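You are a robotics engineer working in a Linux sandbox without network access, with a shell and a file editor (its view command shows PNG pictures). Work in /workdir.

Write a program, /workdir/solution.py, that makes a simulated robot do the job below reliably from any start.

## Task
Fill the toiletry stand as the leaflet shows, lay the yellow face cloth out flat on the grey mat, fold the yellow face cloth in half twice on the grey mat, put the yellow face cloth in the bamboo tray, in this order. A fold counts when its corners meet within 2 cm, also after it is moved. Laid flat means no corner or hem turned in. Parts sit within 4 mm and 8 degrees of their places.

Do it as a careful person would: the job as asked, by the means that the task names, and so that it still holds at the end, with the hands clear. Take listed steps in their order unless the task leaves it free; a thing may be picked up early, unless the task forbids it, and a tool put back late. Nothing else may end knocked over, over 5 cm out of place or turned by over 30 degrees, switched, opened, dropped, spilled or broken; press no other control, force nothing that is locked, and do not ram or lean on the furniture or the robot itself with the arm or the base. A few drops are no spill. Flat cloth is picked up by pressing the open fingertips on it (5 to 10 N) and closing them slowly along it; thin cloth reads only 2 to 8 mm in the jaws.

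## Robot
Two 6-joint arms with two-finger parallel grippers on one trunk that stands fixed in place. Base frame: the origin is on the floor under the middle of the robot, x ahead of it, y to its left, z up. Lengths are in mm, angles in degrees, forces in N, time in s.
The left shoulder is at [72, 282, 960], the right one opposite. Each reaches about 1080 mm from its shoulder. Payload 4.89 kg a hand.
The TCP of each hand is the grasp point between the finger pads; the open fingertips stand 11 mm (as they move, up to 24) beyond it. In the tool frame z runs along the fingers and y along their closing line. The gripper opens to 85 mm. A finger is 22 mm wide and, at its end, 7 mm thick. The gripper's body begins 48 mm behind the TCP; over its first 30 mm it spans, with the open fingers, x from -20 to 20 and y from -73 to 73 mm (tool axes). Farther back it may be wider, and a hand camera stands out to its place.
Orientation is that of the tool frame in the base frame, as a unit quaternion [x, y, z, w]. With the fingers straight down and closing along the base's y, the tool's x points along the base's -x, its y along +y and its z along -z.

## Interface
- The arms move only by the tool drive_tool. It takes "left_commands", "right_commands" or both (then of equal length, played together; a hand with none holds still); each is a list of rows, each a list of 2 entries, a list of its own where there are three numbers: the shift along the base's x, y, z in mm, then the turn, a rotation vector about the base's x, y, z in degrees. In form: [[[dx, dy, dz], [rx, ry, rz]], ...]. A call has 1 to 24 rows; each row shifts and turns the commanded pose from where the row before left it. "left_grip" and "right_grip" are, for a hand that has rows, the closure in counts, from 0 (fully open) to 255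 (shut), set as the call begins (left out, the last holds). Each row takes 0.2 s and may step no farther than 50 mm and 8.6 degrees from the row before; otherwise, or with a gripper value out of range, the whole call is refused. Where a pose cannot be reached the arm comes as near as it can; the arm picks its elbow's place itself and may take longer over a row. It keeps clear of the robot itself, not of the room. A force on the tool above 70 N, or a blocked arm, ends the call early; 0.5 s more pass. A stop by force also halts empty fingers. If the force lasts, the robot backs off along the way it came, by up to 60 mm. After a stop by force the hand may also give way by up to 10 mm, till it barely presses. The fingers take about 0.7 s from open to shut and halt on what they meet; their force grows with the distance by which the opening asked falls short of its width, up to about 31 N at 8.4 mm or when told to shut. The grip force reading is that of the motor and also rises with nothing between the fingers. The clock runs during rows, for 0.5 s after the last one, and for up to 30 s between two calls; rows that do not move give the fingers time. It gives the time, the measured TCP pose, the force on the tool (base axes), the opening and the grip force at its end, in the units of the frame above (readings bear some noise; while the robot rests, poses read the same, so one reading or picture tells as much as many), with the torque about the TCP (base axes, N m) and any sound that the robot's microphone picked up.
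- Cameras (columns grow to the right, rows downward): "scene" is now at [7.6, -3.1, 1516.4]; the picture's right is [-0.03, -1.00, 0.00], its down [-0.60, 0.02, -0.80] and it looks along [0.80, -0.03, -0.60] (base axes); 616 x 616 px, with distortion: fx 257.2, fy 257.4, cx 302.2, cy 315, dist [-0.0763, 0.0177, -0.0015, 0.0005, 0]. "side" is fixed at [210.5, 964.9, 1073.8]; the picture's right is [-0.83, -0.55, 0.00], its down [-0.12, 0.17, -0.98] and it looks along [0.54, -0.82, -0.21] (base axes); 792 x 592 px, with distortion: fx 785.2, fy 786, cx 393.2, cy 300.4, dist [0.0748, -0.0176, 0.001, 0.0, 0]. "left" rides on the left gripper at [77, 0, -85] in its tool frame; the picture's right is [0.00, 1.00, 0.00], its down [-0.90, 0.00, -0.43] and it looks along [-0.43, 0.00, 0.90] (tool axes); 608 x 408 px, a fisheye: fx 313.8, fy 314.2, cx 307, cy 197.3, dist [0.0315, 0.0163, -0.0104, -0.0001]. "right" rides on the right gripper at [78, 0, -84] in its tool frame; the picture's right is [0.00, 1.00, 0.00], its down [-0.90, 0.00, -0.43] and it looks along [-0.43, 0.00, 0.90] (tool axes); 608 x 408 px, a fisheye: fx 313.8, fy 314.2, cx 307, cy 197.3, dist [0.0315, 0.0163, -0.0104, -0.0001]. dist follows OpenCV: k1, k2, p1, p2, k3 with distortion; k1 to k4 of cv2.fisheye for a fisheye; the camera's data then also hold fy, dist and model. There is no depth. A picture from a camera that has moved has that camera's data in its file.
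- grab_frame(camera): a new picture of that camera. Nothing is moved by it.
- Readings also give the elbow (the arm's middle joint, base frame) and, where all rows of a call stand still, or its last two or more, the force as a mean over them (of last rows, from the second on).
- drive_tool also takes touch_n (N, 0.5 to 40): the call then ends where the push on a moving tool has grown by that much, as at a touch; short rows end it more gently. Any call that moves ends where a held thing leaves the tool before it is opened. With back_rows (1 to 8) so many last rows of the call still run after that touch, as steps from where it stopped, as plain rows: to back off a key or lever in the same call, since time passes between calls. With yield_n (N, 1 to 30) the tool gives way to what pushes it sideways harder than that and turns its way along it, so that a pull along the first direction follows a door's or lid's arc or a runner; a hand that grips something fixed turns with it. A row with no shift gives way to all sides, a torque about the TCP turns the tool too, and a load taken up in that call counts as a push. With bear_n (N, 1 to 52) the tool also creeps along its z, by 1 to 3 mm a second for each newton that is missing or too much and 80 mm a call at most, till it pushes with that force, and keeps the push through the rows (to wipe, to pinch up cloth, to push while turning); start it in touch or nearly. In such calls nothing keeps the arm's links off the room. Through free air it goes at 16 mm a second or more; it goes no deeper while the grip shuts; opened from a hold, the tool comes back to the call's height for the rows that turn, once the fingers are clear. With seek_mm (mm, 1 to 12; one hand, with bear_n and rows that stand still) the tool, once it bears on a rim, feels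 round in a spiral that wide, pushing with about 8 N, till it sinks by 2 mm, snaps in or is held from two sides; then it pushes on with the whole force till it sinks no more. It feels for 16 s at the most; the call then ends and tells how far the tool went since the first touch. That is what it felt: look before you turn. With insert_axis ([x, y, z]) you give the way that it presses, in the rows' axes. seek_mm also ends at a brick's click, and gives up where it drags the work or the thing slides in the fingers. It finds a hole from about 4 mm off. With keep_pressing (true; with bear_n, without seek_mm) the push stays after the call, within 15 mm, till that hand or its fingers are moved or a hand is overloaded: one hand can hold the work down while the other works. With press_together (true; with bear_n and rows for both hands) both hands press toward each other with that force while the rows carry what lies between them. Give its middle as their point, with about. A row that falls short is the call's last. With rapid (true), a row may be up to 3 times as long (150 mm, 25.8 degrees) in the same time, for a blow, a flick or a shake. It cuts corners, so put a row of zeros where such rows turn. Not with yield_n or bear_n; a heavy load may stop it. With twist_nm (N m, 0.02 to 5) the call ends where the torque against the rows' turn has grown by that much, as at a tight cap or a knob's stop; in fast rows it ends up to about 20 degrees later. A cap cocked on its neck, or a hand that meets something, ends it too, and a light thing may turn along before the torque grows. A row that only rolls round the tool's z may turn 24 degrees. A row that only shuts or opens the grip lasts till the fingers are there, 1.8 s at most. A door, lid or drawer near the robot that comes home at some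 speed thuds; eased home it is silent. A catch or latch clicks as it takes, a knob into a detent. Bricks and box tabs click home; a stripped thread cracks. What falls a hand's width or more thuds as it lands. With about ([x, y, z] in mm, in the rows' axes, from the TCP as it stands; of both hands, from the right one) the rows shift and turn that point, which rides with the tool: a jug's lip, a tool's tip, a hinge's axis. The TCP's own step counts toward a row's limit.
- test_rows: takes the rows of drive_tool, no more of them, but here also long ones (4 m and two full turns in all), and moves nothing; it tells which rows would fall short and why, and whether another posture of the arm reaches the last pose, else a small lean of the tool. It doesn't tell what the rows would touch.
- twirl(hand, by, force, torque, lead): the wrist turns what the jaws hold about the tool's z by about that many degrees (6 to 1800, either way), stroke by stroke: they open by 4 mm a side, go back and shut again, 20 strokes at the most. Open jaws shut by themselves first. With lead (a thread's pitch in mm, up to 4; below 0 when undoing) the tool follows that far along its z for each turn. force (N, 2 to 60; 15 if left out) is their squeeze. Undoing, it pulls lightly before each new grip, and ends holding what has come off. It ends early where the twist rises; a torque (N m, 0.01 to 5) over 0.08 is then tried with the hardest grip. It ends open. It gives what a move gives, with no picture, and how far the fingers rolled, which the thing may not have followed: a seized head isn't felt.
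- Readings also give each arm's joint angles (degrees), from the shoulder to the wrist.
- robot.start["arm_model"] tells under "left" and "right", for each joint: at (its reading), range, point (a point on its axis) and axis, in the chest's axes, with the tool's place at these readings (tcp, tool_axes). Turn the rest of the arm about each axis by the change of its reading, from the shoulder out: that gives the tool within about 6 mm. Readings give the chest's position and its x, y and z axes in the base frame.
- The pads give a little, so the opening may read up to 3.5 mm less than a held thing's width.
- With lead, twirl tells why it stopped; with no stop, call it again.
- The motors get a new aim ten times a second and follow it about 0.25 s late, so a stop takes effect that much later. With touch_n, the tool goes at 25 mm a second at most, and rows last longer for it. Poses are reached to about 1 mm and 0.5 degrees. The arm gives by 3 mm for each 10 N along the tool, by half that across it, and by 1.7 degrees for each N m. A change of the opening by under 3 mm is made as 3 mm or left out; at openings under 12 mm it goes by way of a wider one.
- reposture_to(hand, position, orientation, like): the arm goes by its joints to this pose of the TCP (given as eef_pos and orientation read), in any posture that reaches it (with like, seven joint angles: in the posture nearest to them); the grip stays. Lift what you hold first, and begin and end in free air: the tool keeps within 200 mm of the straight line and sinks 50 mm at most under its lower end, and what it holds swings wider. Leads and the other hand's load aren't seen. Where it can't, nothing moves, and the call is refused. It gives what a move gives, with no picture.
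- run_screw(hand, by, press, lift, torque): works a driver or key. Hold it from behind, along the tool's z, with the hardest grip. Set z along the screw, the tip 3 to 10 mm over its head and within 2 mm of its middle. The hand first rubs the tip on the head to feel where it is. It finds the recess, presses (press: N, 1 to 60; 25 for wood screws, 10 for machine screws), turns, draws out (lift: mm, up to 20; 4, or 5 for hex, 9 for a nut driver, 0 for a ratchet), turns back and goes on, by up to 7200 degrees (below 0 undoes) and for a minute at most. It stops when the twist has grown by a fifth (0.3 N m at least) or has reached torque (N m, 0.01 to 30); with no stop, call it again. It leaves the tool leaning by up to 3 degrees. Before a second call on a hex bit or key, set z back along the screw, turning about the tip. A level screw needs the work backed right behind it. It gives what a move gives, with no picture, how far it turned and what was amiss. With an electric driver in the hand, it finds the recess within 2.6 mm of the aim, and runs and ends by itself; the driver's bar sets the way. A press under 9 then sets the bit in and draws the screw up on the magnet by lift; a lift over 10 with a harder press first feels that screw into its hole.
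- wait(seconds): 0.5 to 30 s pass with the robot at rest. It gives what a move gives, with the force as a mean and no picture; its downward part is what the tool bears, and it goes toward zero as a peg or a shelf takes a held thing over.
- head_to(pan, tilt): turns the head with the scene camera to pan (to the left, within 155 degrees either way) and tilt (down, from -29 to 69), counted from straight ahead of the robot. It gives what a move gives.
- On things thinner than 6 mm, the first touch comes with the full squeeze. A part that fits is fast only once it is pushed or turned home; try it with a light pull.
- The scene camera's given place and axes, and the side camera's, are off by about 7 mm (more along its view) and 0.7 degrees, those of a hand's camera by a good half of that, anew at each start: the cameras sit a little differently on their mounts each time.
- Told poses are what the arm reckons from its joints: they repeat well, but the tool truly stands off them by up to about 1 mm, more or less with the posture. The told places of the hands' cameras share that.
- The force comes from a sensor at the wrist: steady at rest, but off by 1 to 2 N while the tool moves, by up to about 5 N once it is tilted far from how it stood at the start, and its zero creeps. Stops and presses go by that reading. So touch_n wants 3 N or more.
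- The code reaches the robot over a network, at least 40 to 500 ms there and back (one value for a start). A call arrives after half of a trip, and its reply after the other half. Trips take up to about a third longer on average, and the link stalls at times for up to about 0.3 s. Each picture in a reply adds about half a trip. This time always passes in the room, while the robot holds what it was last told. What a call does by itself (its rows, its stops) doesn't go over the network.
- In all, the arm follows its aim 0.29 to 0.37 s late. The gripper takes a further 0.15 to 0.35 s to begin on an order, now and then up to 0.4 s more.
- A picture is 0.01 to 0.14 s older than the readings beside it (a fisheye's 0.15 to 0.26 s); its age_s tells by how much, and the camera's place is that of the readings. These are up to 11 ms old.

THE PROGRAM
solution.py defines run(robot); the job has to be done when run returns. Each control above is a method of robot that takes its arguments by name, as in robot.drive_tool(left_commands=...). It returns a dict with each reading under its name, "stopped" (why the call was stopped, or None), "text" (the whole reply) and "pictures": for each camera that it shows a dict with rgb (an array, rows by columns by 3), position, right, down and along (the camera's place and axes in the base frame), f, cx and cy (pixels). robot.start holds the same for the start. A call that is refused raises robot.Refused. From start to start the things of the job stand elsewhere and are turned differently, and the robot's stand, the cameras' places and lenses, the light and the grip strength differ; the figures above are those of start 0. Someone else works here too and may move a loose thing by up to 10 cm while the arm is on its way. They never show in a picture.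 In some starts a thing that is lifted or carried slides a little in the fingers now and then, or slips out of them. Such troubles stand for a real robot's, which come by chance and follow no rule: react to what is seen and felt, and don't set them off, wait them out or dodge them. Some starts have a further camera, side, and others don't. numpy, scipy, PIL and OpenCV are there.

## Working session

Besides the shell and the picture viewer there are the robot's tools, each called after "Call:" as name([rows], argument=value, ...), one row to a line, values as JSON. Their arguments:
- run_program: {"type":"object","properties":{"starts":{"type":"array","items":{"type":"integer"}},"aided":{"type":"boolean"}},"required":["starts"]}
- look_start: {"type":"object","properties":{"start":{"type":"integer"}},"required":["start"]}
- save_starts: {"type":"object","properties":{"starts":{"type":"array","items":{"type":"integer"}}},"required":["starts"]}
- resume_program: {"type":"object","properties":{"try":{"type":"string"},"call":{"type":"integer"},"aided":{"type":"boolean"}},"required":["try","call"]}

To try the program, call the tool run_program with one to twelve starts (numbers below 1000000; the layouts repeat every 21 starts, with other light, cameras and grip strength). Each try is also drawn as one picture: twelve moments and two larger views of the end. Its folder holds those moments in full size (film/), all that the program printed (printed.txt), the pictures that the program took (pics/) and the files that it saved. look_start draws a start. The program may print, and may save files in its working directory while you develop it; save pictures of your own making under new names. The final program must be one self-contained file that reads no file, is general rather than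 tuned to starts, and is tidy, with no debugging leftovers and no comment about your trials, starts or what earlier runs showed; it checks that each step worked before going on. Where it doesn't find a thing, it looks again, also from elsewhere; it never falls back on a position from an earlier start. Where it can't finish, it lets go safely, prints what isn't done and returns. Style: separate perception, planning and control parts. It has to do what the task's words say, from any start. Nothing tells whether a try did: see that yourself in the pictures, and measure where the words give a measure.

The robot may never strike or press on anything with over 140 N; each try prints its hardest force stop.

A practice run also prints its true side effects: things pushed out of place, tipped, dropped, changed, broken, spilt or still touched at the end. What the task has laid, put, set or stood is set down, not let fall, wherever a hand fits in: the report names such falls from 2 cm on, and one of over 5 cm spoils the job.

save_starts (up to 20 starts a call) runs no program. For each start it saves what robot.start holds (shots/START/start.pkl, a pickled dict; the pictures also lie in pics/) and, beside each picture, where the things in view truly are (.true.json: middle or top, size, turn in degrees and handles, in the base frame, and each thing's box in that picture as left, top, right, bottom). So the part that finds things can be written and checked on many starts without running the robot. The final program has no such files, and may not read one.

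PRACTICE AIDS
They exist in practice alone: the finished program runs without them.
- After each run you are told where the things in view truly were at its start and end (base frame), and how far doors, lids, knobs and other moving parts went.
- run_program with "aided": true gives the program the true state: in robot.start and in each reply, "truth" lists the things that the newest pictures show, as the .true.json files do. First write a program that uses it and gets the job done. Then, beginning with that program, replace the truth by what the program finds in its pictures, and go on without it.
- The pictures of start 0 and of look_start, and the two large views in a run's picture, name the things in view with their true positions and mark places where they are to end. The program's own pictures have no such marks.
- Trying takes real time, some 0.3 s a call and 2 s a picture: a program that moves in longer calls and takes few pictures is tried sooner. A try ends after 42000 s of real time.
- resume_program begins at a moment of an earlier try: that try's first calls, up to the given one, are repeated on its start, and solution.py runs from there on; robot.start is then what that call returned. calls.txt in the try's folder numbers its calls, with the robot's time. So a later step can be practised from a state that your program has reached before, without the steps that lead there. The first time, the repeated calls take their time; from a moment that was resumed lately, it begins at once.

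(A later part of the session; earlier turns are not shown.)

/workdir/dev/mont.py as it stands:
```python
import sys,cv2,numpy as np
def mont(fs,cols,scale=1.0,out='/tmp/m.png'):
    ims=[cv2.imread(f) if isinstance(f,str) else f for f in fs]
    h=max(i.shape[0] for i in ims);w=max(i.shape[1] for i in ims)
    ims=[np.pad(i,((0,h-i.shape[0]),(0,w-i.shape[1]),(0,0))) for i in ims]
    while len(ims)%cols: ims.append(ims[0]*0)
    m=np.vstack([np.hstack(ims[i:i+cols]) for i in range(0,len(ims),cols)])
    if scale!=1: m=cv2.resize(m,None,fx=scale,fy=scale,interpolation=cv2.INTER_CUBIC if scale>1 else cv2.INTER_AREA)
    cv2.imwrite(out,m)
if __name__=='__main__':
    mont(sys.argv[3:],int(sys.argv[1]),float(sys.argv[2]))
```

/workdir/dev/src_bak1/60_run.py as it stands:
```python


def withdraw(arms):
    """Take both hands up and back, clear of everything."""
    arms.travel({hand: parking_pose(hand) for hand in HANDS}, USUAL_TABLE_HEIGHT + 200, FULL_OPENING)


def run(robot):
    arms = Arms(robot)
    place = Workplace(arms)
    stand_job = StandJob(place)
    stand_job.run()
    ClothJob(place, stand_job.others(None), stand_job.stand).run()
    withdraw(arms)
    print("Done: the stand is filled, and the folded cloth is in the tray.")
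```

```bash
cd /workdir/dev/src; cat 32_plan_cloth.py 40_control.py 50_job.py
```

```text
# ------------------------------------------------------------------------------------------------------
# Spreading, folding and carrying the cloth
# ------------------------------------------------------------------------------------------------------

SHUT_TIPS = 23.0
FROM_SIDE, FROM_HEM = 16.0, 20.0    # where a corner is pinched
OVERHANG = 38.0                     # how far the folded cloth is slid over the table's edge to be taken


@dataclass(frozen=True)
class Pinch:
    """Poses just over the cloth for one hand or both and how wide the fingers begin; then the openings by
    which they gather the cloth, and how the hands advance with each of these."""
    poses: dict
    opening: float = 42.0
    gathering: tuple = (16.0,)
    advance: tuple = (0.0, 0.0, 0.0)


@dataclass(frozen=True)
class Surroundings:
    """The mat, the table's edge, and what the hands have to keep clear of."""
    mat: Rect
    edge: Edge
    bodies: list
    boxes: list

    def allows(self, hand, pose, opening):
        fingertips = pose.to_base([[0, side * opening / 2, SHUT_TIPS] for side in (1, -1)])
        return (self.edge.overhang(fingertips).max() < -10 and yaw_is_possible(hand, pose.pos, pose.yaw)
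                and wrist_span(hand, pose) <= LONGEST_SPAN + 1
                and all(clearance(pose, share * opening, self.bodies, self.boxes) > 0 for share in (1, 0.5, 0)))


def tips_of(pose):
    return pose.to_base([0, 0, SHUT_TIPS])


def tips_at(hand, xy, z, yaw, lean=(0.0, 0.0)):
    """A pose within reach that has the shut fingertips at a point."""
    tips = at_height(xy, z)
    pose = Pose(tips, yaw, lean)
    pose = within_reach(hand, pose.moved(tips - tips_of(pose)))
    return pose.moved(tips - tips_of(pose))


def level_pinch(hand, xy, z, yaw):
    """Like tips_at, with both fingertips at one height if leaning sideways gives enough reach."""
    sideways = heading(yaw) * np.sign(heading(yaw) @ outward_from(hand, xy))
    for lean in range(0, 21, 2):
        pose = tips_at(hand, xy, z, yaw, lean * sideways)
        if np.allclose(pose.lean, lean * sideways):
            return pose
    return tips_at(hand, xy, z, yaw)


def slant_of(pose):
    """By how many degrees the closing line is off the level."""
    return float(np.degrees(np.arcsin(abs(pose.axes[2, 1]))))


def plan_tip_pinch(hand, tip, around, liked_yaw):
    """A pinch at a tip: across one of its hems if it looks like a true corner, else along its middle; or None."""
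    grips = [(tip.pos + FROM_HEM * tip.inward, tip.inward)]
    if tip.flaw < 1.1:
        grips = [(tip.apex + FROM_SIDE * along + FROM_HEM * across, across) for along, across in (tip.edges, tip.edges[::-1])]
    poses = [level_pinch(hand, place, around.mat.z + 11, yaw)
             for place, across in grips for yaw in yaws_closing_along(across, liked_yaw)]
    poses = [pose for pose in poses if around.allows(hand, pose, Pinch.opening)]
    if not poses:
        return None
    return Pinch({hand: min(poses, key=lambda pose: abs(pose.yaw - liked_yaw) + 15 * slant_of(pose))})


def plan_first_tip(cloth, around, failed):
    """The tip by which the right hand is to lift the cloth, and its pinch; or None."""
    def cost(tip):
        return tip.flaw + norm(tip.pos - around.mat.centre) / 150 + 2 * sum(norm(tip.pos - at) < 40 for at in failed)

    for tip in sorted(cloth.tips, key=cost):
        pinch = plan_tip_pinch("right", tip, around, 0)
        if pinch:
            return tip, pinch
    return None


def plan_middle_pinch(cloth, around):
    """A pinch of either hand well inside the cloth, to fetch it from where its tips cannot be had; or None."""
    places = sorted(((cloth.centre + point) / 2 for point in cloth.outline[::40]), key=lambda xy: norm(xy - around.mat.centre))
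    for place, yaw in product([cloth.centre] + places, (0, 45, -45, 90)):
        hand = "left" if place[1] > 0 else "right"
        pose = level_pinch(hand, place, around.mat.z + 11, yaw)
        if cloth.depth_at(place) > Pinch.opening / 2 and around.allows(hand, pose, Pinch.opening):
            return Pinch({hand: pose})
    return None


def plan_unfurling(pose, tip, mat):
    """The right hand's way to let the cloth hang from one tip, and its way to lay it across the mat."""
    start, way, top = tips_of(pose)[:2], heading(-105), mat.centre + [-10, 120]
    yaw = pose.yaw + wrap(bearing(way) - bearing(-tip.inward))
    if not yaw_is_possible("right", top, yaw):
        yaw = wrap(yaw, 180)
    hanging = [tips_at("right", start + share * (top - start), mat.z + height, pose.yaw + share * (yaw - pose.yaw))
               for share, height in ((0.05, 240), (0.3, 400), (1, 384))]
    laying = [tips_at("right", top + run * way, mat.z + height, yaw) for run, height in ((90, 254), (230, 114), (350, 54))]
    return hanging, laying


def plan_second_tip(cloth, held, around):
    """A pinch of the left hand at the side of a cloth that the right hand holds at one end, or None."""
    if not cloth.tips:
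        return None
    tail = max(cloth.tips, key=lambda tip: norm(tip.pos - held))
    sides = [tip for tip in cloth.tips if tip is not tail and 0.7 < norm(tip.pos - held) / CLOTH_SIDE < 1.23]
    for tip in sorted(sides, key=lambda tip: 15 * tip.flaw - abs(cross(unit(tail.pos - held), tip.pos - held))):
        pinch = plan_tip_pinch("left", tip, around, 150 if tip.pos[0] > around.mat.centre[0] else 0)
        if pinch:
            return pinch
    return None


def plan_hem_pinch(left, right, inward, around):
    """A pinch across a hem by both hands, at the corners that end it; or None."""
    along, poses = unit(left - right), {}
    for hand, corner in (("left", left), ("right", right)):
        place = corner - SIDE[hand] * FROM_SIDE * along + FROM_HEM * inward
        options = [level_pinch(hand, place, around.mat.z + 9, yaw) for yaw in yaws_closing_along(inward, 90)]
        poses[hand] = next((pose for pose in options if around.allows(hand, pose, Pinch.opening)), None)
    return Pinch(poses) if all(poses.values()) else None


def plan_corner_pair(cloth, around, failed):
    """A pinch at the two tips that most likely are neighbouring corners, or None."""
    options = []
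    for pair in combinations(cloth.tips, 2):
        left, right = sorted(pair, key=lambda tip: -tip.pos[1])
        span, skew = norm(left.apex - right.apex), abs(bearing(left.apex - right.apex) - 90)
        inward = left_of(unit(left.apex - right.apex))
        inward *= np.sign(inward @ (left.inward + right.inward))
        cost = (left.flaw + right.flaw + abs(span - CLOTH_SIDE) / 25 + cloth.bow(left, right) / 15 + 0.5 * inward[0]
                + sum(norm(tip.pos - at) < 40 for tip in pair for at in failed))
        pinch = cost < 6 and skew < 55 and plan_hem_pinch(left.apex, right.apex, inward, around)
        if pinch:
            options.append((cost + skew / 60 + sum(map(slant_of, pinch.poses.values())) / 15, pinch))
    return min(options, key=lambda option: option[0])[1] if options else None


def plan_stretching(poses, mat, away):
    """The ways of both hands, as far apart as they are, to let the cloth hang and to lay it on the mat:
    away from the robot, or toward it."""
    left, right = (tips_of(poses[hand])[:2] for hand in HANDS)
    span, turn, start = norm(left - right), wrap(90 - bearing(left - right)), mat.to_local((left + right) / 2)

    def way(stations):
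        return {hand: [tips_at(hand, mat.to_base([x, y]) + SIDE[hand] * span / 2 * heading(90 - turn * (1 - share)),
                               mat.z + height, np.clip(poses[hand].yaw + share * turn, -135, 135))
                       for x, y, height, share in stations] for hand in HANDS}

    if away:
        hanging = [(*start, 90, 0), (*(start + [-120, 0]) / 2, 220, 0.5), (-150, 0, 310, 1), (-202, 0, 294, 1)]
        laying = [(-202, 0, 244, 1), (-132, 0, 224, 1), (48, 0, 64, 1), (98, 0, 21, 1), (113, 0, 16, 1)]
    else:
        hanging = [(*start, 94, 0), (*(start + [-60, 0]) / 2, 214, 0.5), (-80, -30, 344, 1), (105, -45, 344, 1)]
        laying = [(95, -45, 294, 1), (5, -40, 204, 1), (-100, -15, 74, 1), (-130, 0, 28, 1)]
    return way(hanging), way(laying)


def fold_way(hand, pose, goal, z, arc):
    """A hand's way from where it pinched to a goal. The arc gives the share of the way, the fingertips' height
    over z and how far the fingers point back toward the crease."""
    start = tips_of(pose)[:2]
    return [tips_at(hand, start + share * (goal - start), z + height, pose.yaw, lean * unit(start - goal))
            for share, height, lean in arc]


def plan_first_fold(cloth, around):
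    """The pinch of the far corners, and both hands' ways that lay them on the near ones; or None.
    They go a little to the right, since the second fold takes the inner layer farther than the outer one."""
    far_left, near_left, near_right, far_right = cloth.corners
    inward = unit(near_left + near_right - far_left - far_right)
    pinch = plan_hem_pinch(far_left, far_right, inward, around)
    if pinch is None:
        return None
    leftward = unit(near_left - near_right)
    goals = {"left": near_left - 50 * inward - (FROM_SIDE + 6) * leftward,
             "right": near_right - 45 * inward + (FROM_SIDE - 12) * leftward}
    arc = ((0.05, 29, 0), (0.2, 69, 0), (0.5, 99, 10), (0.8, 76, 25), (0.95, 42, 30), (1, 12, 30))
    return pinch, {hand: fold_way(hand, pinch.poses[hand], goals[hand], around.mat.z, arc) for hand in HANDS}


def plan_second_fold(cloth, around):
    """The left hand's pinch of both layers at the left end, and its way that lays it on the right end; or None.
    The hand advances as it closes, so that the inner finger stays put and does not drag the upper layer."""
    far_left, near_left, near_right, far_right = cloth.corners
    start, end = 0.65 * near_left + 0.35 * far_left, 0.65 * near_right + 0.35 * far_right
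    way = unit(end - start)
    pose = tips_at("left", start + 19 * way, around.mat.z + 11, yaws_closing_along(way, 0)[0], 9 * way)
    if not around.allows("left", pose, 50):
        return None
    arc = ((0.16, 30, -6), (0.2, 70, 0), (0.5, 105, 10), (0.8, 80, 24), (0.95, 45, 30), (1, 21, 30))
    return (Pinch({"left": pose}, 50, (38.7, 27.3, 16), at_height(7.3 * way, 0)),
            {"left": fold_way("left", pose, end - 40 * way, around.mat.z, arc)})


def plan_slide(cloth, corner, inward, around):
    """The right hand's pose on the folded cloth, and the pose that has this corner over the table's edge."""
    middle, edge, mat = cloth.corners.mean(0), around.edge, around.mat
    goal = middle + (edge.overhang(middle) + norm(middle - corner) - OVERHANG) * edge.inward
    aside = mat.to_local(goal)[1]
    goal += (np.clip(aside, -70, 70) - aside) * mat.axes[1]
    return Pose(at_height(middle, mat.z + 11), bearing(inward)), Pose(at_height(goal, mat.z + 11), bearing(edge.inward))


def plan_edge_grip(corner, inward, around):
    """The right hand's pose with one finger under the corner and one over it; None unless it overhangs enough."""
    overhang = around.edge.overhang(corner)
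    if abs(overhang - OVERHANG) > 8 or abs(cross(inward, around.edge.inward)) > 0.3:
        return None
    place = corner + min(40, overhang + 2) * inward + 5 * left_of(inward)
    return tips_at("right", place, around.mat.z + 6, yaws_closing_along(inward, -90)[0], 60 * inward)


def plan_carry(grip, tray, mat):
    """The right hand's way to lift the folded cloth by a corner, and its way to lay it along the tray's diagonal."""
    start, inward, length = tips_of(grip)[:2], unit(grip.lean), 170.0
    lifting = [tips_at("right", start + run * inward, mat.z + height, grip.yaw, grip.lean)
               for run, height in ((3, 39), (25, 90), (76, 158), (94, length + 55))]
    turn = wrap(tray.yaw + 25 - bearing(inward), 90) + 20
    inward, floor = heading(bearing(inward) + turn), tray.z - TRAY_HEIGHT + TRAY_FLOOR
    laying = [tips_at("right", tray.centre + run * inward, floor + height, grip.yaw + turn, lean * inward)
              for run, height, lean in ((65, length + 55, 60), (65, 156, 60), (35, 128, 60), (-7, 82, 60),
                                        (-43, 41, 50), (-55, 24, 40))]
    return {"right": lifting}, {"right": laying}


# ======================================================================================================
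# Control
# ======================================================================================================

STILL = [[0, 0, 0], [0, 0, 0]]
LONGEST_CALL, LONGEST_TURN = 24, 7.0


def grip_counts(opening):
    return int(np.clip(round(255 * (1 - opening / FULL_OPENING)), 0, 255))


def rows_along(hand, start, goal, count):
    """The drive rows that take a hand to the goal in so many steps, and the pose where they end."""
    poses = [start] + [within_reach(hand, start.toward(goal, i / count)) for i in range(1, count + 1)]
    return [[(b.pos - a.pos).tolist(), (b.rotation * a.rotation.inv()).as_rotvec(degrees=True).tolist()]
            for a, b in zip(poses, poses[1:])], poses[-1]


class Arms:
    """Moves both arms and takes pictures with their cameras."""

    def __init__(self, robot):
        self.robot, self.state = robot, robot.start
        self.mount = {hand: np.zeros_like(MOUNT_SPREAD) for hand in HANDS}
        self.white = {hand: np.ones(3) for hand in HANDS}

    def pose(self, hand):
        pos = self.state[hand + "_eef_pos"]
        return Pose.from_reading(pos, self.state[hand + "_orientation"], bearing(outward_from(hand, pos)))

    def opening(self, hand):
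        return self.state[hand + "_grip_width"]

    def is_gripping(self, hand):
        return self.state[hand + "_gripper_force"] > 5 and self.opening(hand) > 1.5

    def force(self, hand):
        return np.array(self.state[hand + "_ft_force"])

    def look(self, hand):
        picture = self.robot.grab_frame(camera=hand)["pictures"][hand]
        return View(picture, self.pose(hand), self.opening(hand), self.mount[hand], self.white[hand])

    def _drive(self, rows, openings, options):
        """Send the rows, in several calls if they are many. Gives why they were stopped, or None."""
        grips = {hand + "_grip": grip_counts(opening) for hand, opening in (openings or {}).items()}
        for first in range(0, len(next(iter(rows.values()))), LONGEST_CALL):
            commands = {hand + "_commands": rows[hand][first:first + LONGEST_CALL] for hand in rows}
            self.state = self.robot.drive_tool(**commands, **grips, **options)
            grips = {}
            if self.state["stopped"]:
                break
        return self.state["stopped"]

    def move(self, ways, openings=None, step=45.0, settle=0, **options):
        """Take hands through their lists of poses, in time with each other.
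        Gives why they did not get to the end, or None."""
        rows, last = {hand: [] for hand in ways}, {hand: self.pose(hand) for hand in ways}
        for goals in zip(*ways.values()):
            count = max(int(norm(goal.pos - last[hand].pos) / step) + 1 for hand, goal in zip(ways, goals))
            while True:
                legs = {hand: rows_along(hand, last[hand], goal, count) for hand, goal in zip(ways, goals)}
                turn = max(norm(row[1]) for leg, _ in legs.values() for row in leg)
                if turn <= LONGEST_TURN:
                    break
                count = int(count * turn / LONGEST_TURN) + 1
            for hand, (leg, end) in legs.items():
                rows[hand] += leg
                last[hand] = end
        stopped = self._drive({hand: rows[hand] + [STILL] * settle for hand in ways}, openings, options)
        if not stopped and any(norm(self.pose(hand).pos - last[hand].pos) > 12 for hand in ways):
            return "fell short"
        return stopped

    def go(self, hand, *poses, opening=None, **options):
        return self.move({hand: poses}, None if opening is None else {hand: opening}, **options)

    def set_opening(self, hands, opening, rows=1, **options):
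        return self._drive({hand: [STILL] * rows for hand in hands}, {hand: opening for hand in hands}, options)

    def bear(self, hands, force, rows=3, **options):
        return self._drive({hand: [STILL] * rows for hand in hands}, None, dict(options, bear_n=force))

    def travel(self, goals, height, opening=None):
        """Take hands to poses: straight up to a height, across, and straight down; then let them come to rest."""
        ways = {}
        for hand, goal in goals.items():
            start = self.pose(hand)
            level = height if norm(goal.pos[:2] - start.pos[:2]) > 15 or abs(goal.yaw - start.yaw) > 10 else 0
            ways[hand] = [pose.up(max(0, level - pose.pos[2])) for pose in (start, goal)] + [goal]
        return self.move(ways, None if opening is None else dict.fromkeys(goals, opening), settle=2)


# ======================================================================================================
# The job
# ======================================================================================================

def parking_pose(hand):
    return Pose([500, 480 * SIDE[hand], USUAL_TABLE_HEIGHT + 360])


class Workplace:
    """The arms with their cameras calibrated, the mat from which all searches start, and the table's edge."""

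    def __init__(self, arms):
        self.arms = arms
        self.mat = self._locate_mat()
        views = {hand: self._look_round_mat(hand) for hand in HANDS}
        self.mat, arms.mount = calibrate(views, self.mat)
        arms.white = {hand: table_colour(views[hand], self.mat) for hand in HANDS}
        self.table_z = self.mat.z - MAT_THICKNESS
        for hand in HANDS:
            for view in views[hand]:
                view.white = arms.white[hand]
        self.edge = find_table_edge(views["left"] + views["right"], self.mat)

    def above_mat(self, x, y, height, yaw=0.0, lean=(0.0, 0.0)):
        return Pose(at_height(self.mat.centre + [x, y], self.mat.z + height), yaw, lean)

    def level_at(self, point):
        """The height of the mat or the table under a point."""
        return self.mat.z if self.mat.outside_by(point) < 0 else self.table_z

    def region(self, x, y, size):
        """A piece of the table, counted from the mat's middle."""
        return Rect(self.mat.centre + [x, y], 0.0, np.array(size, float), self.table_z)

    def _locate_mat(self):
        height = USUAL_TABLE_HEIGHT + 390
        self.arms.travel({"right": parking_pose("right")}, height - 30)
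        for x, y in ((660, 60), (660, 220), (660, -100), (560, 60), (760, 60)):
            self.arms.travel({"left": Pose([x, y, height], 0, (6, 0))}, height - 30, FULL_OPENING)
            mat = find_mat(self.arms.look("left"))
            if mat:
                return mat
        raise Trouble("the grey mat is not to be seen")

    def _look_round_mat(self, hand):
        side, views = SIDE[hand], []
        for x, y, height, yaw, lean in ((-110, 10, 375, 0, 6), (-100, 0, 190, 0, 0), (-20, -50, 250, 90, 0),
                                        (-60, 60, 220, -45, 25), (0, 100, 330, -90, 0), (30, 50, 220, -150, 0)):
            pose = self.above_mat(x, side * y, height, side * yaw, lean * heading(side * yaw))
            self.arms.go(hand, pose, opening=FULL_OPENING, settle=2)
            views.append(self.arms.look(hand))
        self.arms.go(hand, self.above_mat(-180, 350 * side, 350), parking_pose(hand))
        return views
```

```bash
cd /workdir/dev/src; cat 52_stand.py 54_cloth.py 60_run.py
```

```text
class StandJob:
    """Puts the parts in the stand in the leaflet's order."""

    HAND, ATTEMPTS = "left", 10
    LOOKOUTS = ((-110, 330, 360), (0, 400, 360), (-120, 440, 250), (70, 440, 250), (70, 240, 250), (-120, 240, 250),
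                (-110, 10, 375), (-30, 600, 300))

    def __init__(self, place):
        self.place, self.arms = place, place.arms
        self.area = place.region(45, 320, (540, 1000))
        self.safe_height = place.table_z + 170
        self.stand, self.filled, self.loose = None, [], {}
        self.held = None

    def run(self):
        self.search(LEAFLET_ORDER)
        for part in LEAFLET_ORDER:
            if not any(self.transfer(part) for _ in range(self.ATTEMPTS)):
                raise Trouble(f"the {part.name} does not get into the stand")
            self.filled.append(part)
            del self.loose[part]
        self.arms.travel({self.HAND: parking_pose(self.HAND)}, self.safe_height)

    def others(self, part):
        return ([body for other, body in self.loose.items() if other is not part]
                + [seated(other, self.stand) for other in self.filled])

    def view_from(self, pose, opening=FULL_OPENING):
        self.arms.travel({self.HAND: pose}, self.safe_height, opening)
        return self.arms.look(self.HAND)

    def search(self, parts):
        """Look over the table, from as many places as it takes to find the stand and these parts."""
        stand, matches = None, {}
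        for count, lookout in enumerate(self.LOOKOUTS, 1):
            view = self.view_from(self.place.above_mat(*lookout))
            stand = stand or find_stand(view, self.area, self.filled)
            for part in parts:
                body, quality = find_part(view, part, self.area, stand)
                if body and quality > matches.get(part, 0):
                    self.loose[part], matches[part] = body, quality
            if stand and len(matches) == len(parts) and count >= 2:
                self.stand = stand
                return
        raise Trouble("not to be seen: " + ", ".join(["the stand"] * (not stand)
                                                     + [f"the {p.name}" for p in parts if p not in matches]))

    def plan(self, body):
        return plan_transfer(self.HAND, body, seated(body.part, self.stand), self.others(body.part), self.stand)

    def inspect(self, part):
        """Look at a part and its neighbours from above it. Gives the part, or None if it is not there."""
        if part not in self.loose:
            self.search([part])
        place = self.loose[part].middle
        view = self.view_from(self.plan(standing(part, place, self.place.table_z)).grasp.up(115))
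        for other, body in list(self.loose.items()):
            if norm(body.middle - place) < 200:
                near = Rect(body.middle[:2], 0.0, np.array([270.0, 270.0]), self.place.level_at(body.middle))
                seen, quality = find_part(view, other, near, self.stand)
                if seen and (other is part or quality > SURE_MATCH):
                    self.loose[other] = seen
                elif other is part:
                    del self.loose[part]
                    return None
        return self.loose[part]

    def stand_up(self, body):
        """Take a part that lies or leans, and set it down on the mat, upright if the hand can turn it so far."""
        spot = self.place.above_mat(-50, 40, 0).pos
        grasp, opening, goal = plan_righting(self.HAND, body, spot, self.others(body.part), self.stand)
        self.arms.travel({self.HAND: grasp.up(60)}, self.safe_height, opening)
        self.arms.go(self.HAND, grasp, step=5, touch_n=6, settle=1)
        self.arms.set_opening([self.HAND], 0)
        if self.holds(body.part) and not self.arms.travel({self.HAND: goal.up(35)}, self.safe_height + 20):
            self.arms.go(self.HAND, goal.up(-15), step=3, touch_n=4)
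            self.loose[body.part] = body.carried(grasp, goal)
        self.let_go(body.part)

    def transfer(self, part):
        """One attempt to get a part into its place. Says whether it is there."""
        body = self.inspect(part)
        if body is None:
            return False
        if body.tilt > UPRIGHT:
            self.stand_up(body)
            return False
        if norm(body.foot - seated(part, self.stand).foot) < 3:
            return True
        transfer = self.plan(body)
        inserted = self.take(body, transfer) and self.carry(transfer) and self.insert(transfer.place_yaw)
        if self.held and not inserted:
            self.put_back(body, transfer.grasp.yaw)
        self.let_go(part)
        if inserted and self.is_seated(part):
            return True
        del self.loose[part]
        return False

    def holds(self, part):
        narrowest = min(radius for _, radius in part.profile + part.cap)
        return 2 * narrowest - 6 < self.arms.opening(self.HAND) < 2 * part.radius + 4

    def take(self, body, transfer):
        """Grasp the part. Says whether it is between the fingers."""
        view = self.view_from(transfer.grasp.up(60), transfer.opening)
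        seen = find_again(view, body, self.others(body.part))
        if seen is None or norm(seen.foot - body.foot) > 8:
            return False
        grasp = transfer.grasp.moved(seen.foot - body.foot)
        if self.arms.go(self.HAND, grasp.up(55), grasp, step=5, touch_n=8, settle=1):
            return False
        self.arms.set_opening([self.HAND], 0)
        self.held = seen if self.holds(body.part) else None
        return self.held is not None

    def move_held(self, foot, yaw, **options):
        """Take the held part's foot to a place. Says whether the part is still held."""
        if self.held:
            before = self.arms.pose(self.HAND)
            self.arms.go(self.HAND, placing_pose(before, self.held, foot, yaw), **options)
            self.held = self.held.carried(before, self.arms.pose(self.HAND)) if self.holds(self.held.part) else None
        return self.held is not None

    def move_and_watch(self, foot, yaw):
        """move_held through free air, then look how the part sits. Gives the view, or None if it sits badly."""
        if not self.move_held(foot, yaw, step=22, settle=2):
            return None
        view = self.arms.look(self.HAND)
        seen = find_in_hand(view, self.held)
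        self.held = seen or self.held
        return view if seen else None

    def carry(self, transfer):
        """Bring the held part just over its place, and find the stand anew from there. Says whether that worked."""
        part = self.held.part
        goal = seated(part, self.stand)
        height = carry_height(self.held, goal, self.others(part), self.stand)
        for foot, yaw in ((at_height(self.held.foot, height), transfer.grasp.yaw),
                          (at_height(goal.foot, height), transfer.place_yaw),
                          (goal.foot + UP * (part.sinks + 20), transfer.place_yaw)):
            view = self.move_and_watch(foot, yaw)
            if view is None:
                return False
            if foot[2] == height and norm(foot[:2] - goal.foot[:2]) > 1:
                continue
            stand, fit = fit_stand(view, self.stand, self.filled, [self.held], goal.foot[:2])
            if fit < GOOD_FIT:
                return False
        self.stand = stand
        return True

    def insert(self, yaw):
        """Lower the part into its hole; where it lands on the rim, try a little to the side. Says whether it sank in."""
        part = self.held.part
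        seat = seated(part, self.stand).foot
        for offset in tap_offsets():
            goal = seat + at_height(offset, 0)
            for _ in range(2):
                self.move_held(goal + UP * (part.sinks + 6), yaw, settle=1)
            if not self.move_held(goal - 8 * UP, yaw, step=2.5, touch_n=4):
                return False
            if self.held.foot[2] > seat[2] + 3:
                before = self.arms.pose(self.HAND)
                self.arms.bear([self.HAND], 10, rows=8, yield_n=2)
                self.held = self.held.carried(before, self.arms.pose(self.HAND))
            if self.held.foot[2] < seat[2] + part.sinks / 2:
                self.move_held(at_height(self.held.foot, seat[2] - 8), yaw, step=2.5, touch_n=4)
                return True
            if not self.move_and_watch(at_height(self.held.foot, seat[2] + part.sinks + 20), yaw):
                return False
        return False

    def put_back(self, origin, yaw):
        """Set the held part down where it stood, allowing for its hanging lower than is thought."""
        height = carry_height(self.held, origin, self.others(origin.part), self.stand) + origin.part.height / 2
        self.move_held(at_height(self.held.foot, height), self.arms.pose(self.HAND).yaw, step=22)
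        self.move_held(at_height(origin.foot, height), yaw, step=22, settle=1)
        self.move_held(origin.foot - 10 * UP, yaw, step=5, touch_n=4)

    def let_go(self, part):
        """Open the fingers a little and rise clear."""
        self.arms.set_opening([self.HAND], max(release_opening(part), self.arms.opening(self.HAND)))
        self.held, pose = None, self.arms.pose(self.HAND)
        self.arms.go(self.HAND, pose.up(40), pose.at(at_height(pose.pos, max(self.safe_height, pose.pos[2] + 40))),
                     step=25, settle=2)

    def is_seated(self, part):
        view = self.arms.look(self.HAND)
        self.stand, _ = fit_stand(view, self.stand, self.filled + [part], (), seated(part, self.stand).foot[:2])
        in_front = [body for body in self.others(part) if body.part.hole < part.hole]
        return find_seated(view, part, self.stand, in_front) is not None


class ClothJob:
    """Spreads the cloth on the mat, folds it twice and lays it in the tray."""

    MOST_STEPS = 40
    PRESS = 7.0
    EMPTY, FOUR_LAYERS = 1.5, 7.0    # the least that the jaws read with one layer and with four

    def __init__(self, place, bodies, stand):
        self.place, self.arms, self.mat = place, place.arms, place.mat
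        self.bodies, self.stand, self.tray = bodies, stand, None
        self.safe_height = place.table_z + 170
        self.failed_pinches = []

    @property
    def around(self):
        return Surroundings(self.mat, self.place.edge, self.bodies, [self.stand] + walls_of(self.tray))

    def run(self):
        """Look at the cloth and do the step that is due, till it lies folded in the tray."""
        self.locate_tray()
        folds = 0
        for _ in range(self.MOST_STEPS):
            cloth = self.locate_cloth(layers=2 ** folds)
            if folds == 2 and judge_folded(cloth, 2, 2):
                if self.take_to_tray(cloth):
                    return
                folds = 0
            elif folds and judge_folded(cloth, 2, 1):
                folds = 1 + self.fold(cloth, plan_second_fold(cloth, self.around), 30)
            elif judge_flat(cloth, self.mat):
                folds = int(self.fold(cloth, plan_first_fold(cloth, self.around), 25))
            else:
                folds = 0
                self.spread(cloth)
        raise Trouble("the cloth does not stay flat or folded")

    # Looking

    def aside(self, hand):
        return self.place.above_mat(-200, 430 * SIDE[hand], 300)

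    def stand_aside(self, hands):
        for hand in hands:
            if norm(self.arms.pose(hand).pos - self.aside(hand).pos) > 20:
                self.arms.travel({hand: self.aside(hand)}, self.safe_height)

    def view_from(self, hand, pose):
        """A picture from a pose, with the other hand out of the way."""
        self.arms.travel({hand: pose, OTHER[hand]: self.aside(OTHER[hand])}, self.safe_height, FULL_OPENING)
        return self.arms.look(hand)

    def locate_tray(self):
        for lookout in ((-60, -330, 360), (-120, -300, 300), (-40, -420, 360), (0, -240, 360), (-120, -450, 300)):
            view = self.view_from("right", self.place.above_mat(*lookout))
            self.tray = find_tray(view, self.place.region(0, -350, (700, 700)))
            if self.tray:
                return
        raise Trouble("the tray is not to be seen")

    def over_mat(self):
        return self.place.above_mat(-110, 10, 375, 0, (6, 0))

    def locate_cloth(self, layers):
        """The cloth: on the mat, or else wherever it lies."""
        z = self.mat.z + CLOTH_THICKNESS * (layers - 0.4)
        cloth = find_cloth(self.view_from("left", self.over_mat()), z)
        if cloth and cloth.is_whole and self.mat.outside_by(cloth.centre) < 0:
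            return cloth
        for lookout in ((40, -330, 330), (-170, -330, 360), (40, -100, 360), (-40, -520, 360), (-170, 100, 360)):
            cloth = cloth or find_cloth(self.view_from("right", self.place.above_mat(*lookout)), z)
        if cloth is None:
            raise Trouble("the cloth is not to be seen")
        for _ in range(3):
            hand = "left" if cloth.centre[1] > 0 else "right"
            cloth = find_cloth(self.view_from(hand, Pose(at_height(cloth.centre - [70, 0], z + 330))), z) or cloth
            if cloth.is_whole:
                break
        return cloth

    # Handling

    def holding(self, hands):
        return [hand for hand in hands if self.EMPTY < self.arms.opening(hand) < 30]

    def pinch(self, pinch, cloth):
        """Press the open fingertips on the cloth and close them along it. Says whether all hold cloth."""
        hands = list(pinch.poses)
        self.stand_aside([hand for hand in HANDS if hand not in hands + self.holding(HANDS)])
        stopped = self.arms.travel({hand: pose.up(45) for hand, pose in pinch.poses.items()}, self.safe_height, pinch.opening)
        if stopped or not judge_unmoved(self.arms.look(hands[0]), cloth):
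            return False
        if self.arms.move({hand: [pose] for hand, pose in pinch.poses.items()}, step=5, touch_n=self.PRESS) == "fell short":
            return False
        for _ in range(4):
            self.arms.bear(hands, self.PRESS)
            if all(self.arms.force(hand)[2] > 0.6 * self.PRESS for hand in hands):
                break
        for opening in pinch.gathering:
            self.arms.move({hand: [self.arms.pose(hand).moved(pinch.advance)] for hand in hands},
                           dict.fromkeys(hands, opening), settle=1, bear_n=self.PRESS)
        self.arms.set_opening(hands, 0)
        self.arms.move({hand: [self.arms.pose(hand).up(14)] for hand in hands}, step=7, settle=1)
        return self.holding(hands) == hands

    def lead(self, ways, step=22):
        """Move hands that hold the cloth. Says whether they got there and still hold it."""
        return not self.arms.move(ways, step=step, settle=1) and self.holding(ways) == list(ways)

    def release(self, hands, opening=40):
        """Open the fingers and draw them out of the cloth, backward along their length and up."""
        self.arms.set_opening(hands, opening)
        ways = {}
        for hand in hands:
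            pose = self.arms.pose(hand)
            back = at_height(-pose.axes[:2, 2], 0)
            ways[hand] = [pose.moved(30 * back).up(25), pose.moved(60 * back).up(120)]
        self.arms.move(ways, step=20)

    def give_up_hold(self):
        """Let go of the cloth; if it hangs from a hand or is held beside the mat, first lay it on the mat."""
        hands = self.holding(HANDS)
        places = [tips_of(self.arms.pose(hand)) for hand in hands]
        if any(place[2] > self.mat.z + 70 or self.mat.outside_by(place) > 0 for place in places):
            hand = hands[-1]
            self.release([OTHER[hand]])
            self.stand_aside([OTHER[hand]])
            pose = self.arms.pose(hand)
            way = [self.place.above_mat(x, SIDE[hand] * y, height, pose.yaw) for x, y, height in ((50, -40, 400), (-100, 100, 55))]
            self.arms.go(hand, pose.at(at_height(pose.pos, self.mat.z + 400)), *way, step=25)
            self.release([hand])
        else:
            self.release(HANDS)

    # The steps

    def spread(self, cloth):
        """Lift the cloth and lay it on the mat flatter than it was: by two corners if they show, else by a tip."""
        pinch = plan_corner_pair(cloth, self.around, self.failed_pinches)
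        tip, tip_pinch = plan_first_tip(cloth, self.around, self.failed_pinches) or (None, None)
        if pinch:
            done = self.pinch(pinch, cloth) and self.stretch(away=True)
        elif tip:
            pinch = tip_pinch
            done = self.pinch(pinch, cloth) and self.unfurl(tip)
        else:
            pinch = plan_middle_pinch(cloth, self.around)
            if pinch is None:
                raise Trouble("the cloth lies where the hands cannot pinch it")
            done = self.pinch(pinch, cloth) and self.lead({hand: [pose.up(100)] for hand, pose in pinch.poses.items()})
        self.failed_pinches = [] if done else self.failed_pinches + [tips_of(pose)[:2] for pose in pinch.poses.values()]
        self.give_up_hold()

    def stretch(self, away):
        """Let the cloth hang between both hands and lay it on the mat."""
        def poses():
            return {hand: self.arms.pose(hand) for hand in HANDS}

        if not self.lead(plan_stretching(poses(), self.mat, away)[0], 30):
            return False
        slack = CLOTH_SIDE - 2 * FROM_SIDE + 6 - norm(tips_of(poses()["left"]) - tips_of(poses()["right"]))
        if slack > 0:
            apart = {hand: [pose.moved([0, SIDE[hand] * slack / 2, 0])] for hand, pose in poses().items()}
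            self.arms.move(apart, step=1.5, touch_n=3)
        return self.lead(plan_stretching(poses(), self.mat, away)[1], 25)

    def unfurl(self, tip):
        """Draw the cloth out across the mat by one tip; then take it by a second one too, and stretch it."""
        hanging, laying = plan_unfurling(self.arms.pose("right"), tip, self.mat)
        if not (self.lead({"right": hanging}, 35) and self.lead({"right": laying}, 25)):
            return False
        self.arms.travel({"left": self.over_mat()}, self.safe_height, FULL_OPENING)
        cloth = find_cloth(self.arms.look("left"), self.mat.z + 3)
        pinch = cloth and plan_second_tip(cloth, self.arms.pose("right").pos[:2], self.around)
        return pinch is None or self.pinch(pinch, cloth) and self.stretch(away=False)

    def fold(self, cloth, plan, opening):
        """Carry a fold out and open the fingers so far. Says whether they took the cloth all the way."""
        if plan is None:
            self.spread(cloth)
            return False
        pinch, ways = plan
        if not (self.pinch(pinch, cloth) and self.lead(ways, 20)):
            self.give_up_hold()
            return False
        self.release(list(ways), opening)
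        return True

    def slide(self, start, goal):
        """Press the open fingertips lightly on the folded cloth and slide it over the mat."""
        self.arms.travel({"right": start.up(42)}, self.safe_height, FULL_OPENING)
        self.arms.go("right", start, step=5, touch_n=4)
        self.arms.go("right", goal.at(at_height(goal.pos, self.arms.pose("right").pos[2])), step=7, settle=1)
        self.arms.go("right", self.arms.pose("right").up(60), step=20)

    def grip_at_edge(self, grip):
        """Take the overhanging corner from above and below. Says whether the jaws hold all four layers."""
        before = grip.moved(at_height(-70 * unit(grip.lean), 0))
        self.arms.travel({"right": before}, self.safe_height, 78)
        if not self.arms.go("right", grip, step=5, touch_n=6, settle=1):
            self.arms.set_opening(["right"], 0)
            if self.FOUR_LAYERS < self.arms.opening("right") < 30:
                return True
            self.arms.set_opening(["right"], 78)
        self.arms.go("right", before, step=10)
        return False

    def pick_folded(self, cloth):
        """Slide the corner where all layers end over the table's edge, and take it there. Gives the grip, or None."""
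        corner, inward = cloth.corner_toward(-self.mat.axes.sum(0))
        grip = None
        for _ in range(5):
            if grip and self.grip_at_edge(grip):
                return grip
            start, goal = plan_slide(cloth, corner, inward, self.around)
            if grip is None:
                self.stand_aside(["left"])
                self.slide(start, goal)
            self.locate_tray()
            cloth = find_cloth(self.view_from("right", goal.up(220)), self.mat.z + 10)
            if not (cloth and judge_folded(cloth, 2, 2)):
                return None
            corner, inward = cloth.corner_toward(-self.place.edge.inward)
            grip = plan_edge_grip(corner, inward, self.around)
        return None

    def take_to_tray(self, cloth):
        """Lay the folded cloth in the tray. Says whether it lies in there, still folded."""
        grip = self.pick_folded(cloth)
        if grip is None:
            return False
        lifting, laying = plan_carry(grip, self.tray, self.mat)
        if not (self.lead(lifting, 20) and self.lead(laying, 16)):
            self.give_up_hold()
            return False
        self.arms.set_opening(["right"], 36)
        pose = self.arms.pose("right")
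        back = pose.moved(-50 * pose.axes[:, 2])
        self.arms.go("right", back, back.up(80), step=12)
        view = self.view_from("right", Pose(at_height(self.tray.centre - [50, 0], self.tray.z + 185)))
        cloth = find_cloth(view, self.tray.z - 5)
        return bool(cloth and judge_folded(cloth, 2, 2) and self.tray.outside_by(cloth.outline).max() < 0)


def withdraw(arms):
    """Set down whatever a hand still holds, then take both hands up and back, clear of everything."""
    for hand in HANDS:
        pose = arms.pose(hand)
        if arms.is_gripping(hand):
            arms.go(hand, pose.at(at_height(pose.pos, USUAL_TABLE_HEIGHT + 20)), step=5, touch_n=4)
            arms.set_opening([hand], min(FULL_OPENING, arms.opening(hand) + 25))
            arms.go(hand, arms.pose(hand).up(120), step=25)
    arms.travel({hand: parking_pose(hand) for hand in HANDS}, USUAL_TABLE_HEIGHT + 200, FULL_OPENING)


def run(robot):
    arms = Arms(robot)
    to_do = ["fill the toiletry stand", "lay the cloth flat, fold it twice and put it in the tray"]
    try:
        place = Workplace(arms)
        stand_job = StandJob(place)
        stand_job.run()
        to_do.pop(0)
        ClothJob(place, stand_job.others(None), stand_job.stand).run()
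        print("Done: the stand is filled, and the folded cloth lies in the tray.")
    except (Trouble, robot.Refused) as reason:
        print(f"Stopped: {reason}. Not done: {'; '.join(to_do)}.")
    try:
        withdraw(arms)
    except robot.Refused as reason:
        print(f"The hands are not withdrawn: {reason}")
```

```bash
cd /workdir; ls runs/049_start43 | tail -22 | tr '\n' ' '; cat dev/pv.py; cat dev/spy.py; for s in 42 44 45 46 47; do echo == $s; grep -E "DROPPED|plan_righting|Done|Stopped" runs/049_start$s/log.txt | cut -c1-150; grep -E '^      T' runs/049_start$s/log.txt | tail -1; done
```

```text
v115_inspect.pkl v124_inspect.pkl v126_take.pkl v130_move_and_watch.pkl v132_move_and_watch.pkl v134_move_and_watch.pkl v141_is_seated.pkl v143_inspect.pkl v145_take.pkl v149_move_and_watch.pkl v151_move_and_watch.pkl v153_move_and_watch.pkl v160_is_seated.pkl v162_inspect.pkl v164_take.pkl v173_search.pkl v175_search.pkl v177_search.pkl v179_inspect.pkl v188_inspect.pkl v190_search.pkl v192_search.pkl """pv.py cols scale first pattern... : raw pictures"""
import sys,cv2,glob,pickle
from mont import mont
ims=[]
for pat in sys.argv[4:]:
  for f in sorted(glob.glob('/workdir/runs/'+pat))[int(sys.argv[3]):]:
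    d=pickle.load(open(f,'rb')); im=cv2.cvtColor(d['picture']['rgb'],cv2.COLOR_RGB2BGR).copy(); cv2.putText(im,f[14:-4].replace('start',''),(5,20),0,.7,(0,0,255),2); ims.append(im)
mont(ims,int(sys.argv[1]),float(sys.argv[2]))
"""Development only: logs calls, saves views with the truth."""
import sys,pickle,time,functools,traceback,os
import numpy as np
np.set_printoptions(precision=1,suppress=True,linewidth=200)
CUR=None
def where(skip=('_drive','drive_tool','grab_frame','move','go','look','set_opening','bear','traced','align','call','travel','view_from','move_held')):
    f=sys._getframe(2)
    while f and (f.f_code.co_name in skip or f.f_code.co_name.startswith('<')): f=f.f_back
    return f.f_code.co_name if f else '?'
class Spy:
    def __init__(s,robot,G):
        s.r=robot; s.G=G; s.start=robot.start; s.Refused=robot.Refused; s.n=0; s.state=robot.start; s.truth={}; s.note(robot.start); s.arms=None
    def note(s,o):
        for t in o.get('truth') or []:
            if 'centre' in t or t['name']=='grey mat':
                old=s.truth.get(t['name']); s.truth[t['name']]=t
                if old and 'centre' in t and 'cloth' not in t['name'] and (np.linalg.norm(np.array(old['centre'])-t['centre'])>2.5 or abs(old.get('tilt',0)-t.get('tilt',0))>2):
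                    print('      T',t['name'],t['centre'],'tilt',t.get('tilt'))
                if 'cloth' in t['name'] and (not old or np.abs(np.array(old['own_corners'])-t['own_corners']).max()>1.5):
                    print('      C',np.array(t['own_corners']).astype(int).tolist(),t['lies_open'],int(t['top_z']))
    def call(s,name,kw):
        t=time.time(); o=getattr(s.r,name)(**kw); s.n+=1; s.state=o
        txt=f"[{s.n}] {where()} t={o['t']:.0f}"
        for h in ('left','right'):
            if h+'_commands' in kw or kw.get('hand')==h:
                P=s.G['Pose'].from_reading(o[h+'_eef_pos'],o[h+'_orientation'],0)
                txt+=f" {h[0].upper()}{P.pos} y{P.yaw:.0f} l{P.lean.round().astype(int)} F{np.array(o[h+'_ft_force']).round().astype(int)} w{o[h+'_grip_width']} g{o[h+'_gripper_force']:.0f}"
        txt+=''.join(f' {k}={v}' for k,v in kw.items() if 'commands' not in k and 'grip' not in k)
        if o.get('stopped'): txt+=' STOP '+o['stopped'].replace('stopped in ','').replace('the force on the tool changed by as much as was asked','touch').split(';')[0][:90]
        if o.get('sound'): txt+=' SOUND '+str(o['sound'])[:60]
        if 'seek_mm' in kw or os.environ.get('FULL'): txt+=' TEXT '+o['text'][:300].replace('\n',' | ')
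        print(txt); s.note(o); return o
    def drive_tool(s,**kw): return s.call('drive_tool',kw)
    def wait(s,**kw): return s.call('wait',kw)
    def reposture_to(s,**kw): return s.call('reposture_to',kw)
    def test_rows(s,**kw): s.n+=1; return s.r.test_rows(**kw)
    def grab_frame(s,camera):
        o=s.r.grab_frame(camera=camera); s.n+=1; w=where(); s.note(o)
        if camera in('left','right'):
            d=dict(picture=o['pictures'][camera],hand=camera,pos=s.state[camera+'_eef_pos'],quat=s.state[camera+'_orientation'],opening=s.state[camera+'_grip_width'],truth=o.get('truth'),known=dict(s.truth))
            if s.arms: d.update(mount=s.arms.mount[camera],white=s.arms.white[camera])
            pickle.dump(d,open(f'v{s.n:03d}_{w}.pkl','wb'))
        print(f'[{s.n}] look {camera} {w}')
        return o
def short(v):
    if isinstance(v,np.ndarray): return str(v) if v.size<13 else f'<{v.shape}>'
    if isinstance(v,(float,np.floating)): return f'{v:.2f}'
    if isinstance(v,(list,tuple)): return '('+', '.join(short(x) for x in v[:8])+')'
    if isinstance(v,dict): return '{'+', '.join(f'{short(k)}:{short(x)}' for k,x in v.items())+'}'
    n=type(v).__name__
    if n=='Pose': return f'Pose({v.pos} y{v.yaw:.0f} l{v.lean.round()})'
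    if n=='Part': return v.name
    if n=='Tip': return f'Tip({v.pos} a{v.angle:.0f} f{v.flaw:.1f})'
    if n=='Cloth': return f'Cloth({v.size} b{v.bluntness:.1f} w{v.waviness:.1f} whole={v.is_whole} {v.corners.round().astype(int).tolist()})' if v.bluntness<30 else f'Cloth(at {v.centre} whole={v.is_whole})'
    if hasattr(v,'__dataclass_fields__'): return n+'('+', '.join(short(getattr(v,k)) for k in v.__dataclass_fields__)+')'
    return str(v)
def wrap(run,G):
    def wrapped(robot):
        global CUR
        out=sys.stdout; sys.stdout=open('log.txt','w',buffering=1)
        CUR=s=Spy(robot,G)
        init=G['Arms'].__init__
        def init2(a,*x,**k): init(a,*x,**k); s.arms=a
        G['Arms'].__init__=init2
        def trace(f,name):
            @functools.wraps(f)
            def traced(*a,**k):
                t=time.process_time(); r=f(*a,**k); dt=time.process_time()-t
                print(f'   > {name} {short(r)[:330]}'+(f' ({dt:.1f}s)' if dt>.5 else '')); return r
            return traced
        for name,f in list(G.items()):
            if callable(f) and name.startswith(('find_','plan_','calibrate','fit_stand','judge_')) and name not in('find_part','plan_tip_pinch','plan_transfer','plan_first_tip'): G[name]=trace(f,name)
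        try: run(s)
        except BaseException: traceback.print_exc(file=sys.stdout); print('CRASH',file=out)
        print('END'); sys.stdout=out
    return wrapped
def load(f,S):
    d=pickle.load(open(f,'rb'))
    v=S.View(d['picture'],S.Pose.from_reading(d['pos'],d['quat'],0),d['opening'],np.r_[d.get('mount',np.zeros(6)),0,0][:8],d.get('white',np.ones(3)))
    v.truth={t['name']:t for t in d['truth'] or [] if 'centre' in t or t['name']=='grey mat'}; v.known=d['known']; v.hand=d['hand']; v.file=f
    return v
def variant():
    import fcntl
    with open('/workdir/dev/queue.txt','r+') as f:
        fcntl.flock(f,fcntl.LOCK_EX); L=f.read().splitlines(); f.seek(0); f.truncate(); f.write('\n'.join(L[1:]))
    v=eval('dict('+L[0]+')'); print('VARIANT',v); return v
def resumed(G,robot,run):
    """a ClothJob with the calibration of an earlier run"""
    import glob
    D=[pickle.load(open(f,'rb')) for f in sorted(glob.glob(f'/workdir/runs/{run}/v*.pkl'))[13:20]]
    arms=G['Arms'](robot)
    for d in D: arms.mount[d['hand']]=d['mount']; arms.white[d['hand']]=d['white']
    K=D[-1]['known']; Rect=G['Rect']; p=G['Workplace'].__new__(G['Workplace']); p.arms=arms; p.table_z=740.
    p.mat=Rect(np.array(K['grey mat']['top'][:2]),0.,np.array([348.,358.]),743.)
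    t=K['toiletry stand']; st=Rect(np.array(t['centre'][:2]),t['yaw']+90,G['STAND_SIZE'],762.)
    j=G['ClothJob'](p,[G['seated'](q,st) for q in G['LEAFLET_ORDER']],st)
    t=K['bamboo tray']; j.tray=Rect(np.array(t['centre'][:2]),t['yaw']+90,G['TRAY_SIZE'],766.)
    return j
== 42
DROPPED mug
DROPPED lotion bottle
   > plan_righting (Pose([871.3 324.8 776.1] y-46 l[-3. 36.]), 52, Pose([718.3  54.5 791.5] y-30 l[ 52. -30.]))
DROPPED shower gel bottle
DROPPED shampoo bottle
   > plan_righting (Pose([1003.3  413.5  772.3] y-86 l[10. 30.]), 52, Pose([723.8  54.2 791.5] y-47 l[ 41. -44.]))
   > plan_righting (Pose([1003.1  413.6  772.3] y-86 l[11. 30.]), 52, Pose([723.9  54.3 791.5] y-48 l[ 40. -44.]))
   > plan_righting (Pose([1009.6  411.   774. ] y-79 l[15. 51.]), 52, Pose([722.3  55.3 795.1] y-37 l[ 32. -24.]))
   > plan_righting (Pose([1011.8  412.8  775.4] y-82 l[18. 41.]), 52, Pose([721.2  56.3 793.5] y-38 l[ 40. -31.]))
Done
      T round guest soap [716.0, 257.0, 783.0] tilt 0
== 44
DROPPED mug
DROPPED lotion bottle
   > plan_righting (Pose([905.2 343.2 766.9] y-11 l[20. -4.]), 52, Pose([737.3  35.5 769.8] y109 l[-7. 19.]))
   > plan_righting (Pose([741.1  49.6 765.9] y110 l[ 17. -47.]), 52, Pose([727.2  41.5 794.8] y-10 l[39. -7.])) (0.6s)
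DROPPED shower gel bottle
   > plan_righting (Pose([969.6 296.3 771.1] y-27 l[  3. -15.]), 52, Pose([734.6  36.4 774.1] y123 l[ 5. 15.]))
   > plan_righting (Pose([733.3  48.7 765.9] y123 l[ 27. -42.]), 52, Pose([728.   43.9 794.8] y-27 l[ 35. -18.])) (0.5s)
DROPPED soap dish
Done
      T round guest soap [670.0, 249.0, 783.0] tilt 0
== 45
DROPPED mug
DROPPED lotion bottle
   > plan_righting (Pose([1005.7  343.3  765.8] y10 l[10.  2.]), 52, Pose([733.4  46.5 775.3] y100 l[  3. -17.]))
   > plan_righting (Pose([737.7  47.  766.4] y102 l[ 11. -49.]), 52, Pose([726.3  42.8 795.3] y-18 l[ 38. -12.])) (0.6s)
DROPPED shower gel bottle
Done
      T round guest soap [716.0, 263.0, 784.0] tilt 0
== 46
DROPPED mug
   > plan_righting (Pose([911.7 502.4 775.8] y14 l[ -7. -14.]), 72.60, Pose([732.1  41.7 778.7] y104 l[14. -7.]))
   > plan_righting (Pose([731.6  47.6 775.3] y105 l[ 13. -48.]), 72.60, Pose([728.   42.3 789. ] y-15 l[ 39. -10.])) (0.5s)
   > plan_righting (Pose([933.2 405.4 768.5] y137 l[0. 0.]), 52, Pose([734.7  40.5 771.5] y-13 l[0. 0.]))
   > plan_righting (Pose([726.1  41.4 768.4] y-12 l[39. -8.]), 52, Pose([731.5  50.3 794. ] y108 l[ 15. -48.]))
   > plan_righting (Pose([728.1  50.8 768.4] y-14 l[ 39. -10.]), 52, Pose([731.9  50.4 794. ] y106 l[ 14. -48.]))
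DROPPED shower gel bottle
DROPPED shampoo bottle
   > plan_righting (Pose([736.2 304.6 778.4] y72 l[15. 48.]), 52, Pose([734.   43.8 798.4] y102 l[  3. -14.])) (0.6s)
DROPPED soap
Done
      T round guest soap [694.0, 262.0, 783.0] tilt 0
== 47
DROPPED shampoo bottle
   > plan_righting (Pose([748.4 344.8 763.7] y110 l[ 17. -47.]), 52, Pose([725.8  -8.6 794.8] y-10 l[39. -7.])) (0.6s)
Done
      T round guest soap [684.0, 209.0, 784.0] tilt 0
```

```bash
cd /workdir/dev; python3 pv.py 2 1.0 0 '049_start43/v179*' '049_start43/v188*' '049_start43/v190*' '049_start43/v192*'; for s in 42 44 45 46 47; do echo == $s; python3 - <<E
import re
L=[l for l in open('/workdir/runs/049_start$s/log.txt') if l.startswith('      T')]
d={}
for l in L: d[l[8:l.index('[')]]=l[l.index('['):].strip()
print(d)
E
done
```

```text
== 42
{'tooth mug ': '[950.0, 235.0, 784.0] tilt 0', 'lotion bottle ': '[889.0, 241.0, 789.0] tilt 0', 'shower gel bottle ': '[835.0, 245.0, 789.0] tilt 0', 'shampoo bottle ': '[781.0, 251.0, 788.0] tilt 0', 'leaflet ': '[1127.0, 230.0, 873.0] tilt 0', 'footed soap dish ': '[716.0, 257.0, 762.0] tilt 0', 'round guest soap ': '[716.0, 257.0, 783.0] tilt 0'}
== 44
{'tooth mug ': '[906.0, 250.0, 784.0] tilt 0', 'lotion bottle ': '[843.0, 251.0, 789.0] tilt 0', 'shower gel bottle ': '[790.0, 250.0, 789.0] tilt 0', 'shampoo bottle ': '[735.0, 251.0, 789.0] tilt 0', 'footed soap dish ': '[670.0, 250.0, 763.0] tilt 0', 'round guest soap ': '[670.0, 249.0, 783.0] tilt 0'}
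== 45
{'tooth mug ': '[952.0, 250.0, 784.0] tilt 0', 'toiletry stand ': '[830.0, 256.0, 751.0] tilt 0', 'lotion bottle ': '[890.0, 255.0, 789.0] tilt 0', 'shower gel bottle ': '[835.0, 256.0, 789.0] tilt 0', 'shampoo bottle ': '[781.0, 260.0, 789.0] tilt 0', 'footed soap dish ': '[715.0, 262.0, 763.0] tilt 0', 'round guest soap ': '[716.0, 263.0, 784.0] tilt 0'}
== 46
{'tooth mug ': '[930.0, 240.0, 784.0] tilt 1', 'lotion bottle ': '[868.0, 246.0, 789.0] tilt 0', 'shower gel bottle ': '[814.0, 251.0, 789.0] tilt 0', 'shampoo bottle ': '[759.0, 255.0, 788.0] tilt 0', 'footed soap dish ': '[695.0, 262.0, 763.0] tilt 0', 'round guest soap ': '[694.0, 262.0, 783.0] tilt 0'}
== 47
{'tooth mug ': '[920.0, 212.0, 784.0] tilt 0', 'lotion bottle ': '[857.0, 211.0, 789.0] tilt 0', 'shower gel bottle ': '[803.0, 210.0, 789.0] tilt 0', 'shampoo bottle ': '[749.0, 211.0, 789.0] tilt 0', 'footed soap dish ': '[684.0, 209.0, 763.0] tilt 0', 'round guest soap ': '[684.0, 209.0, 784.0] tilt 0'}
```

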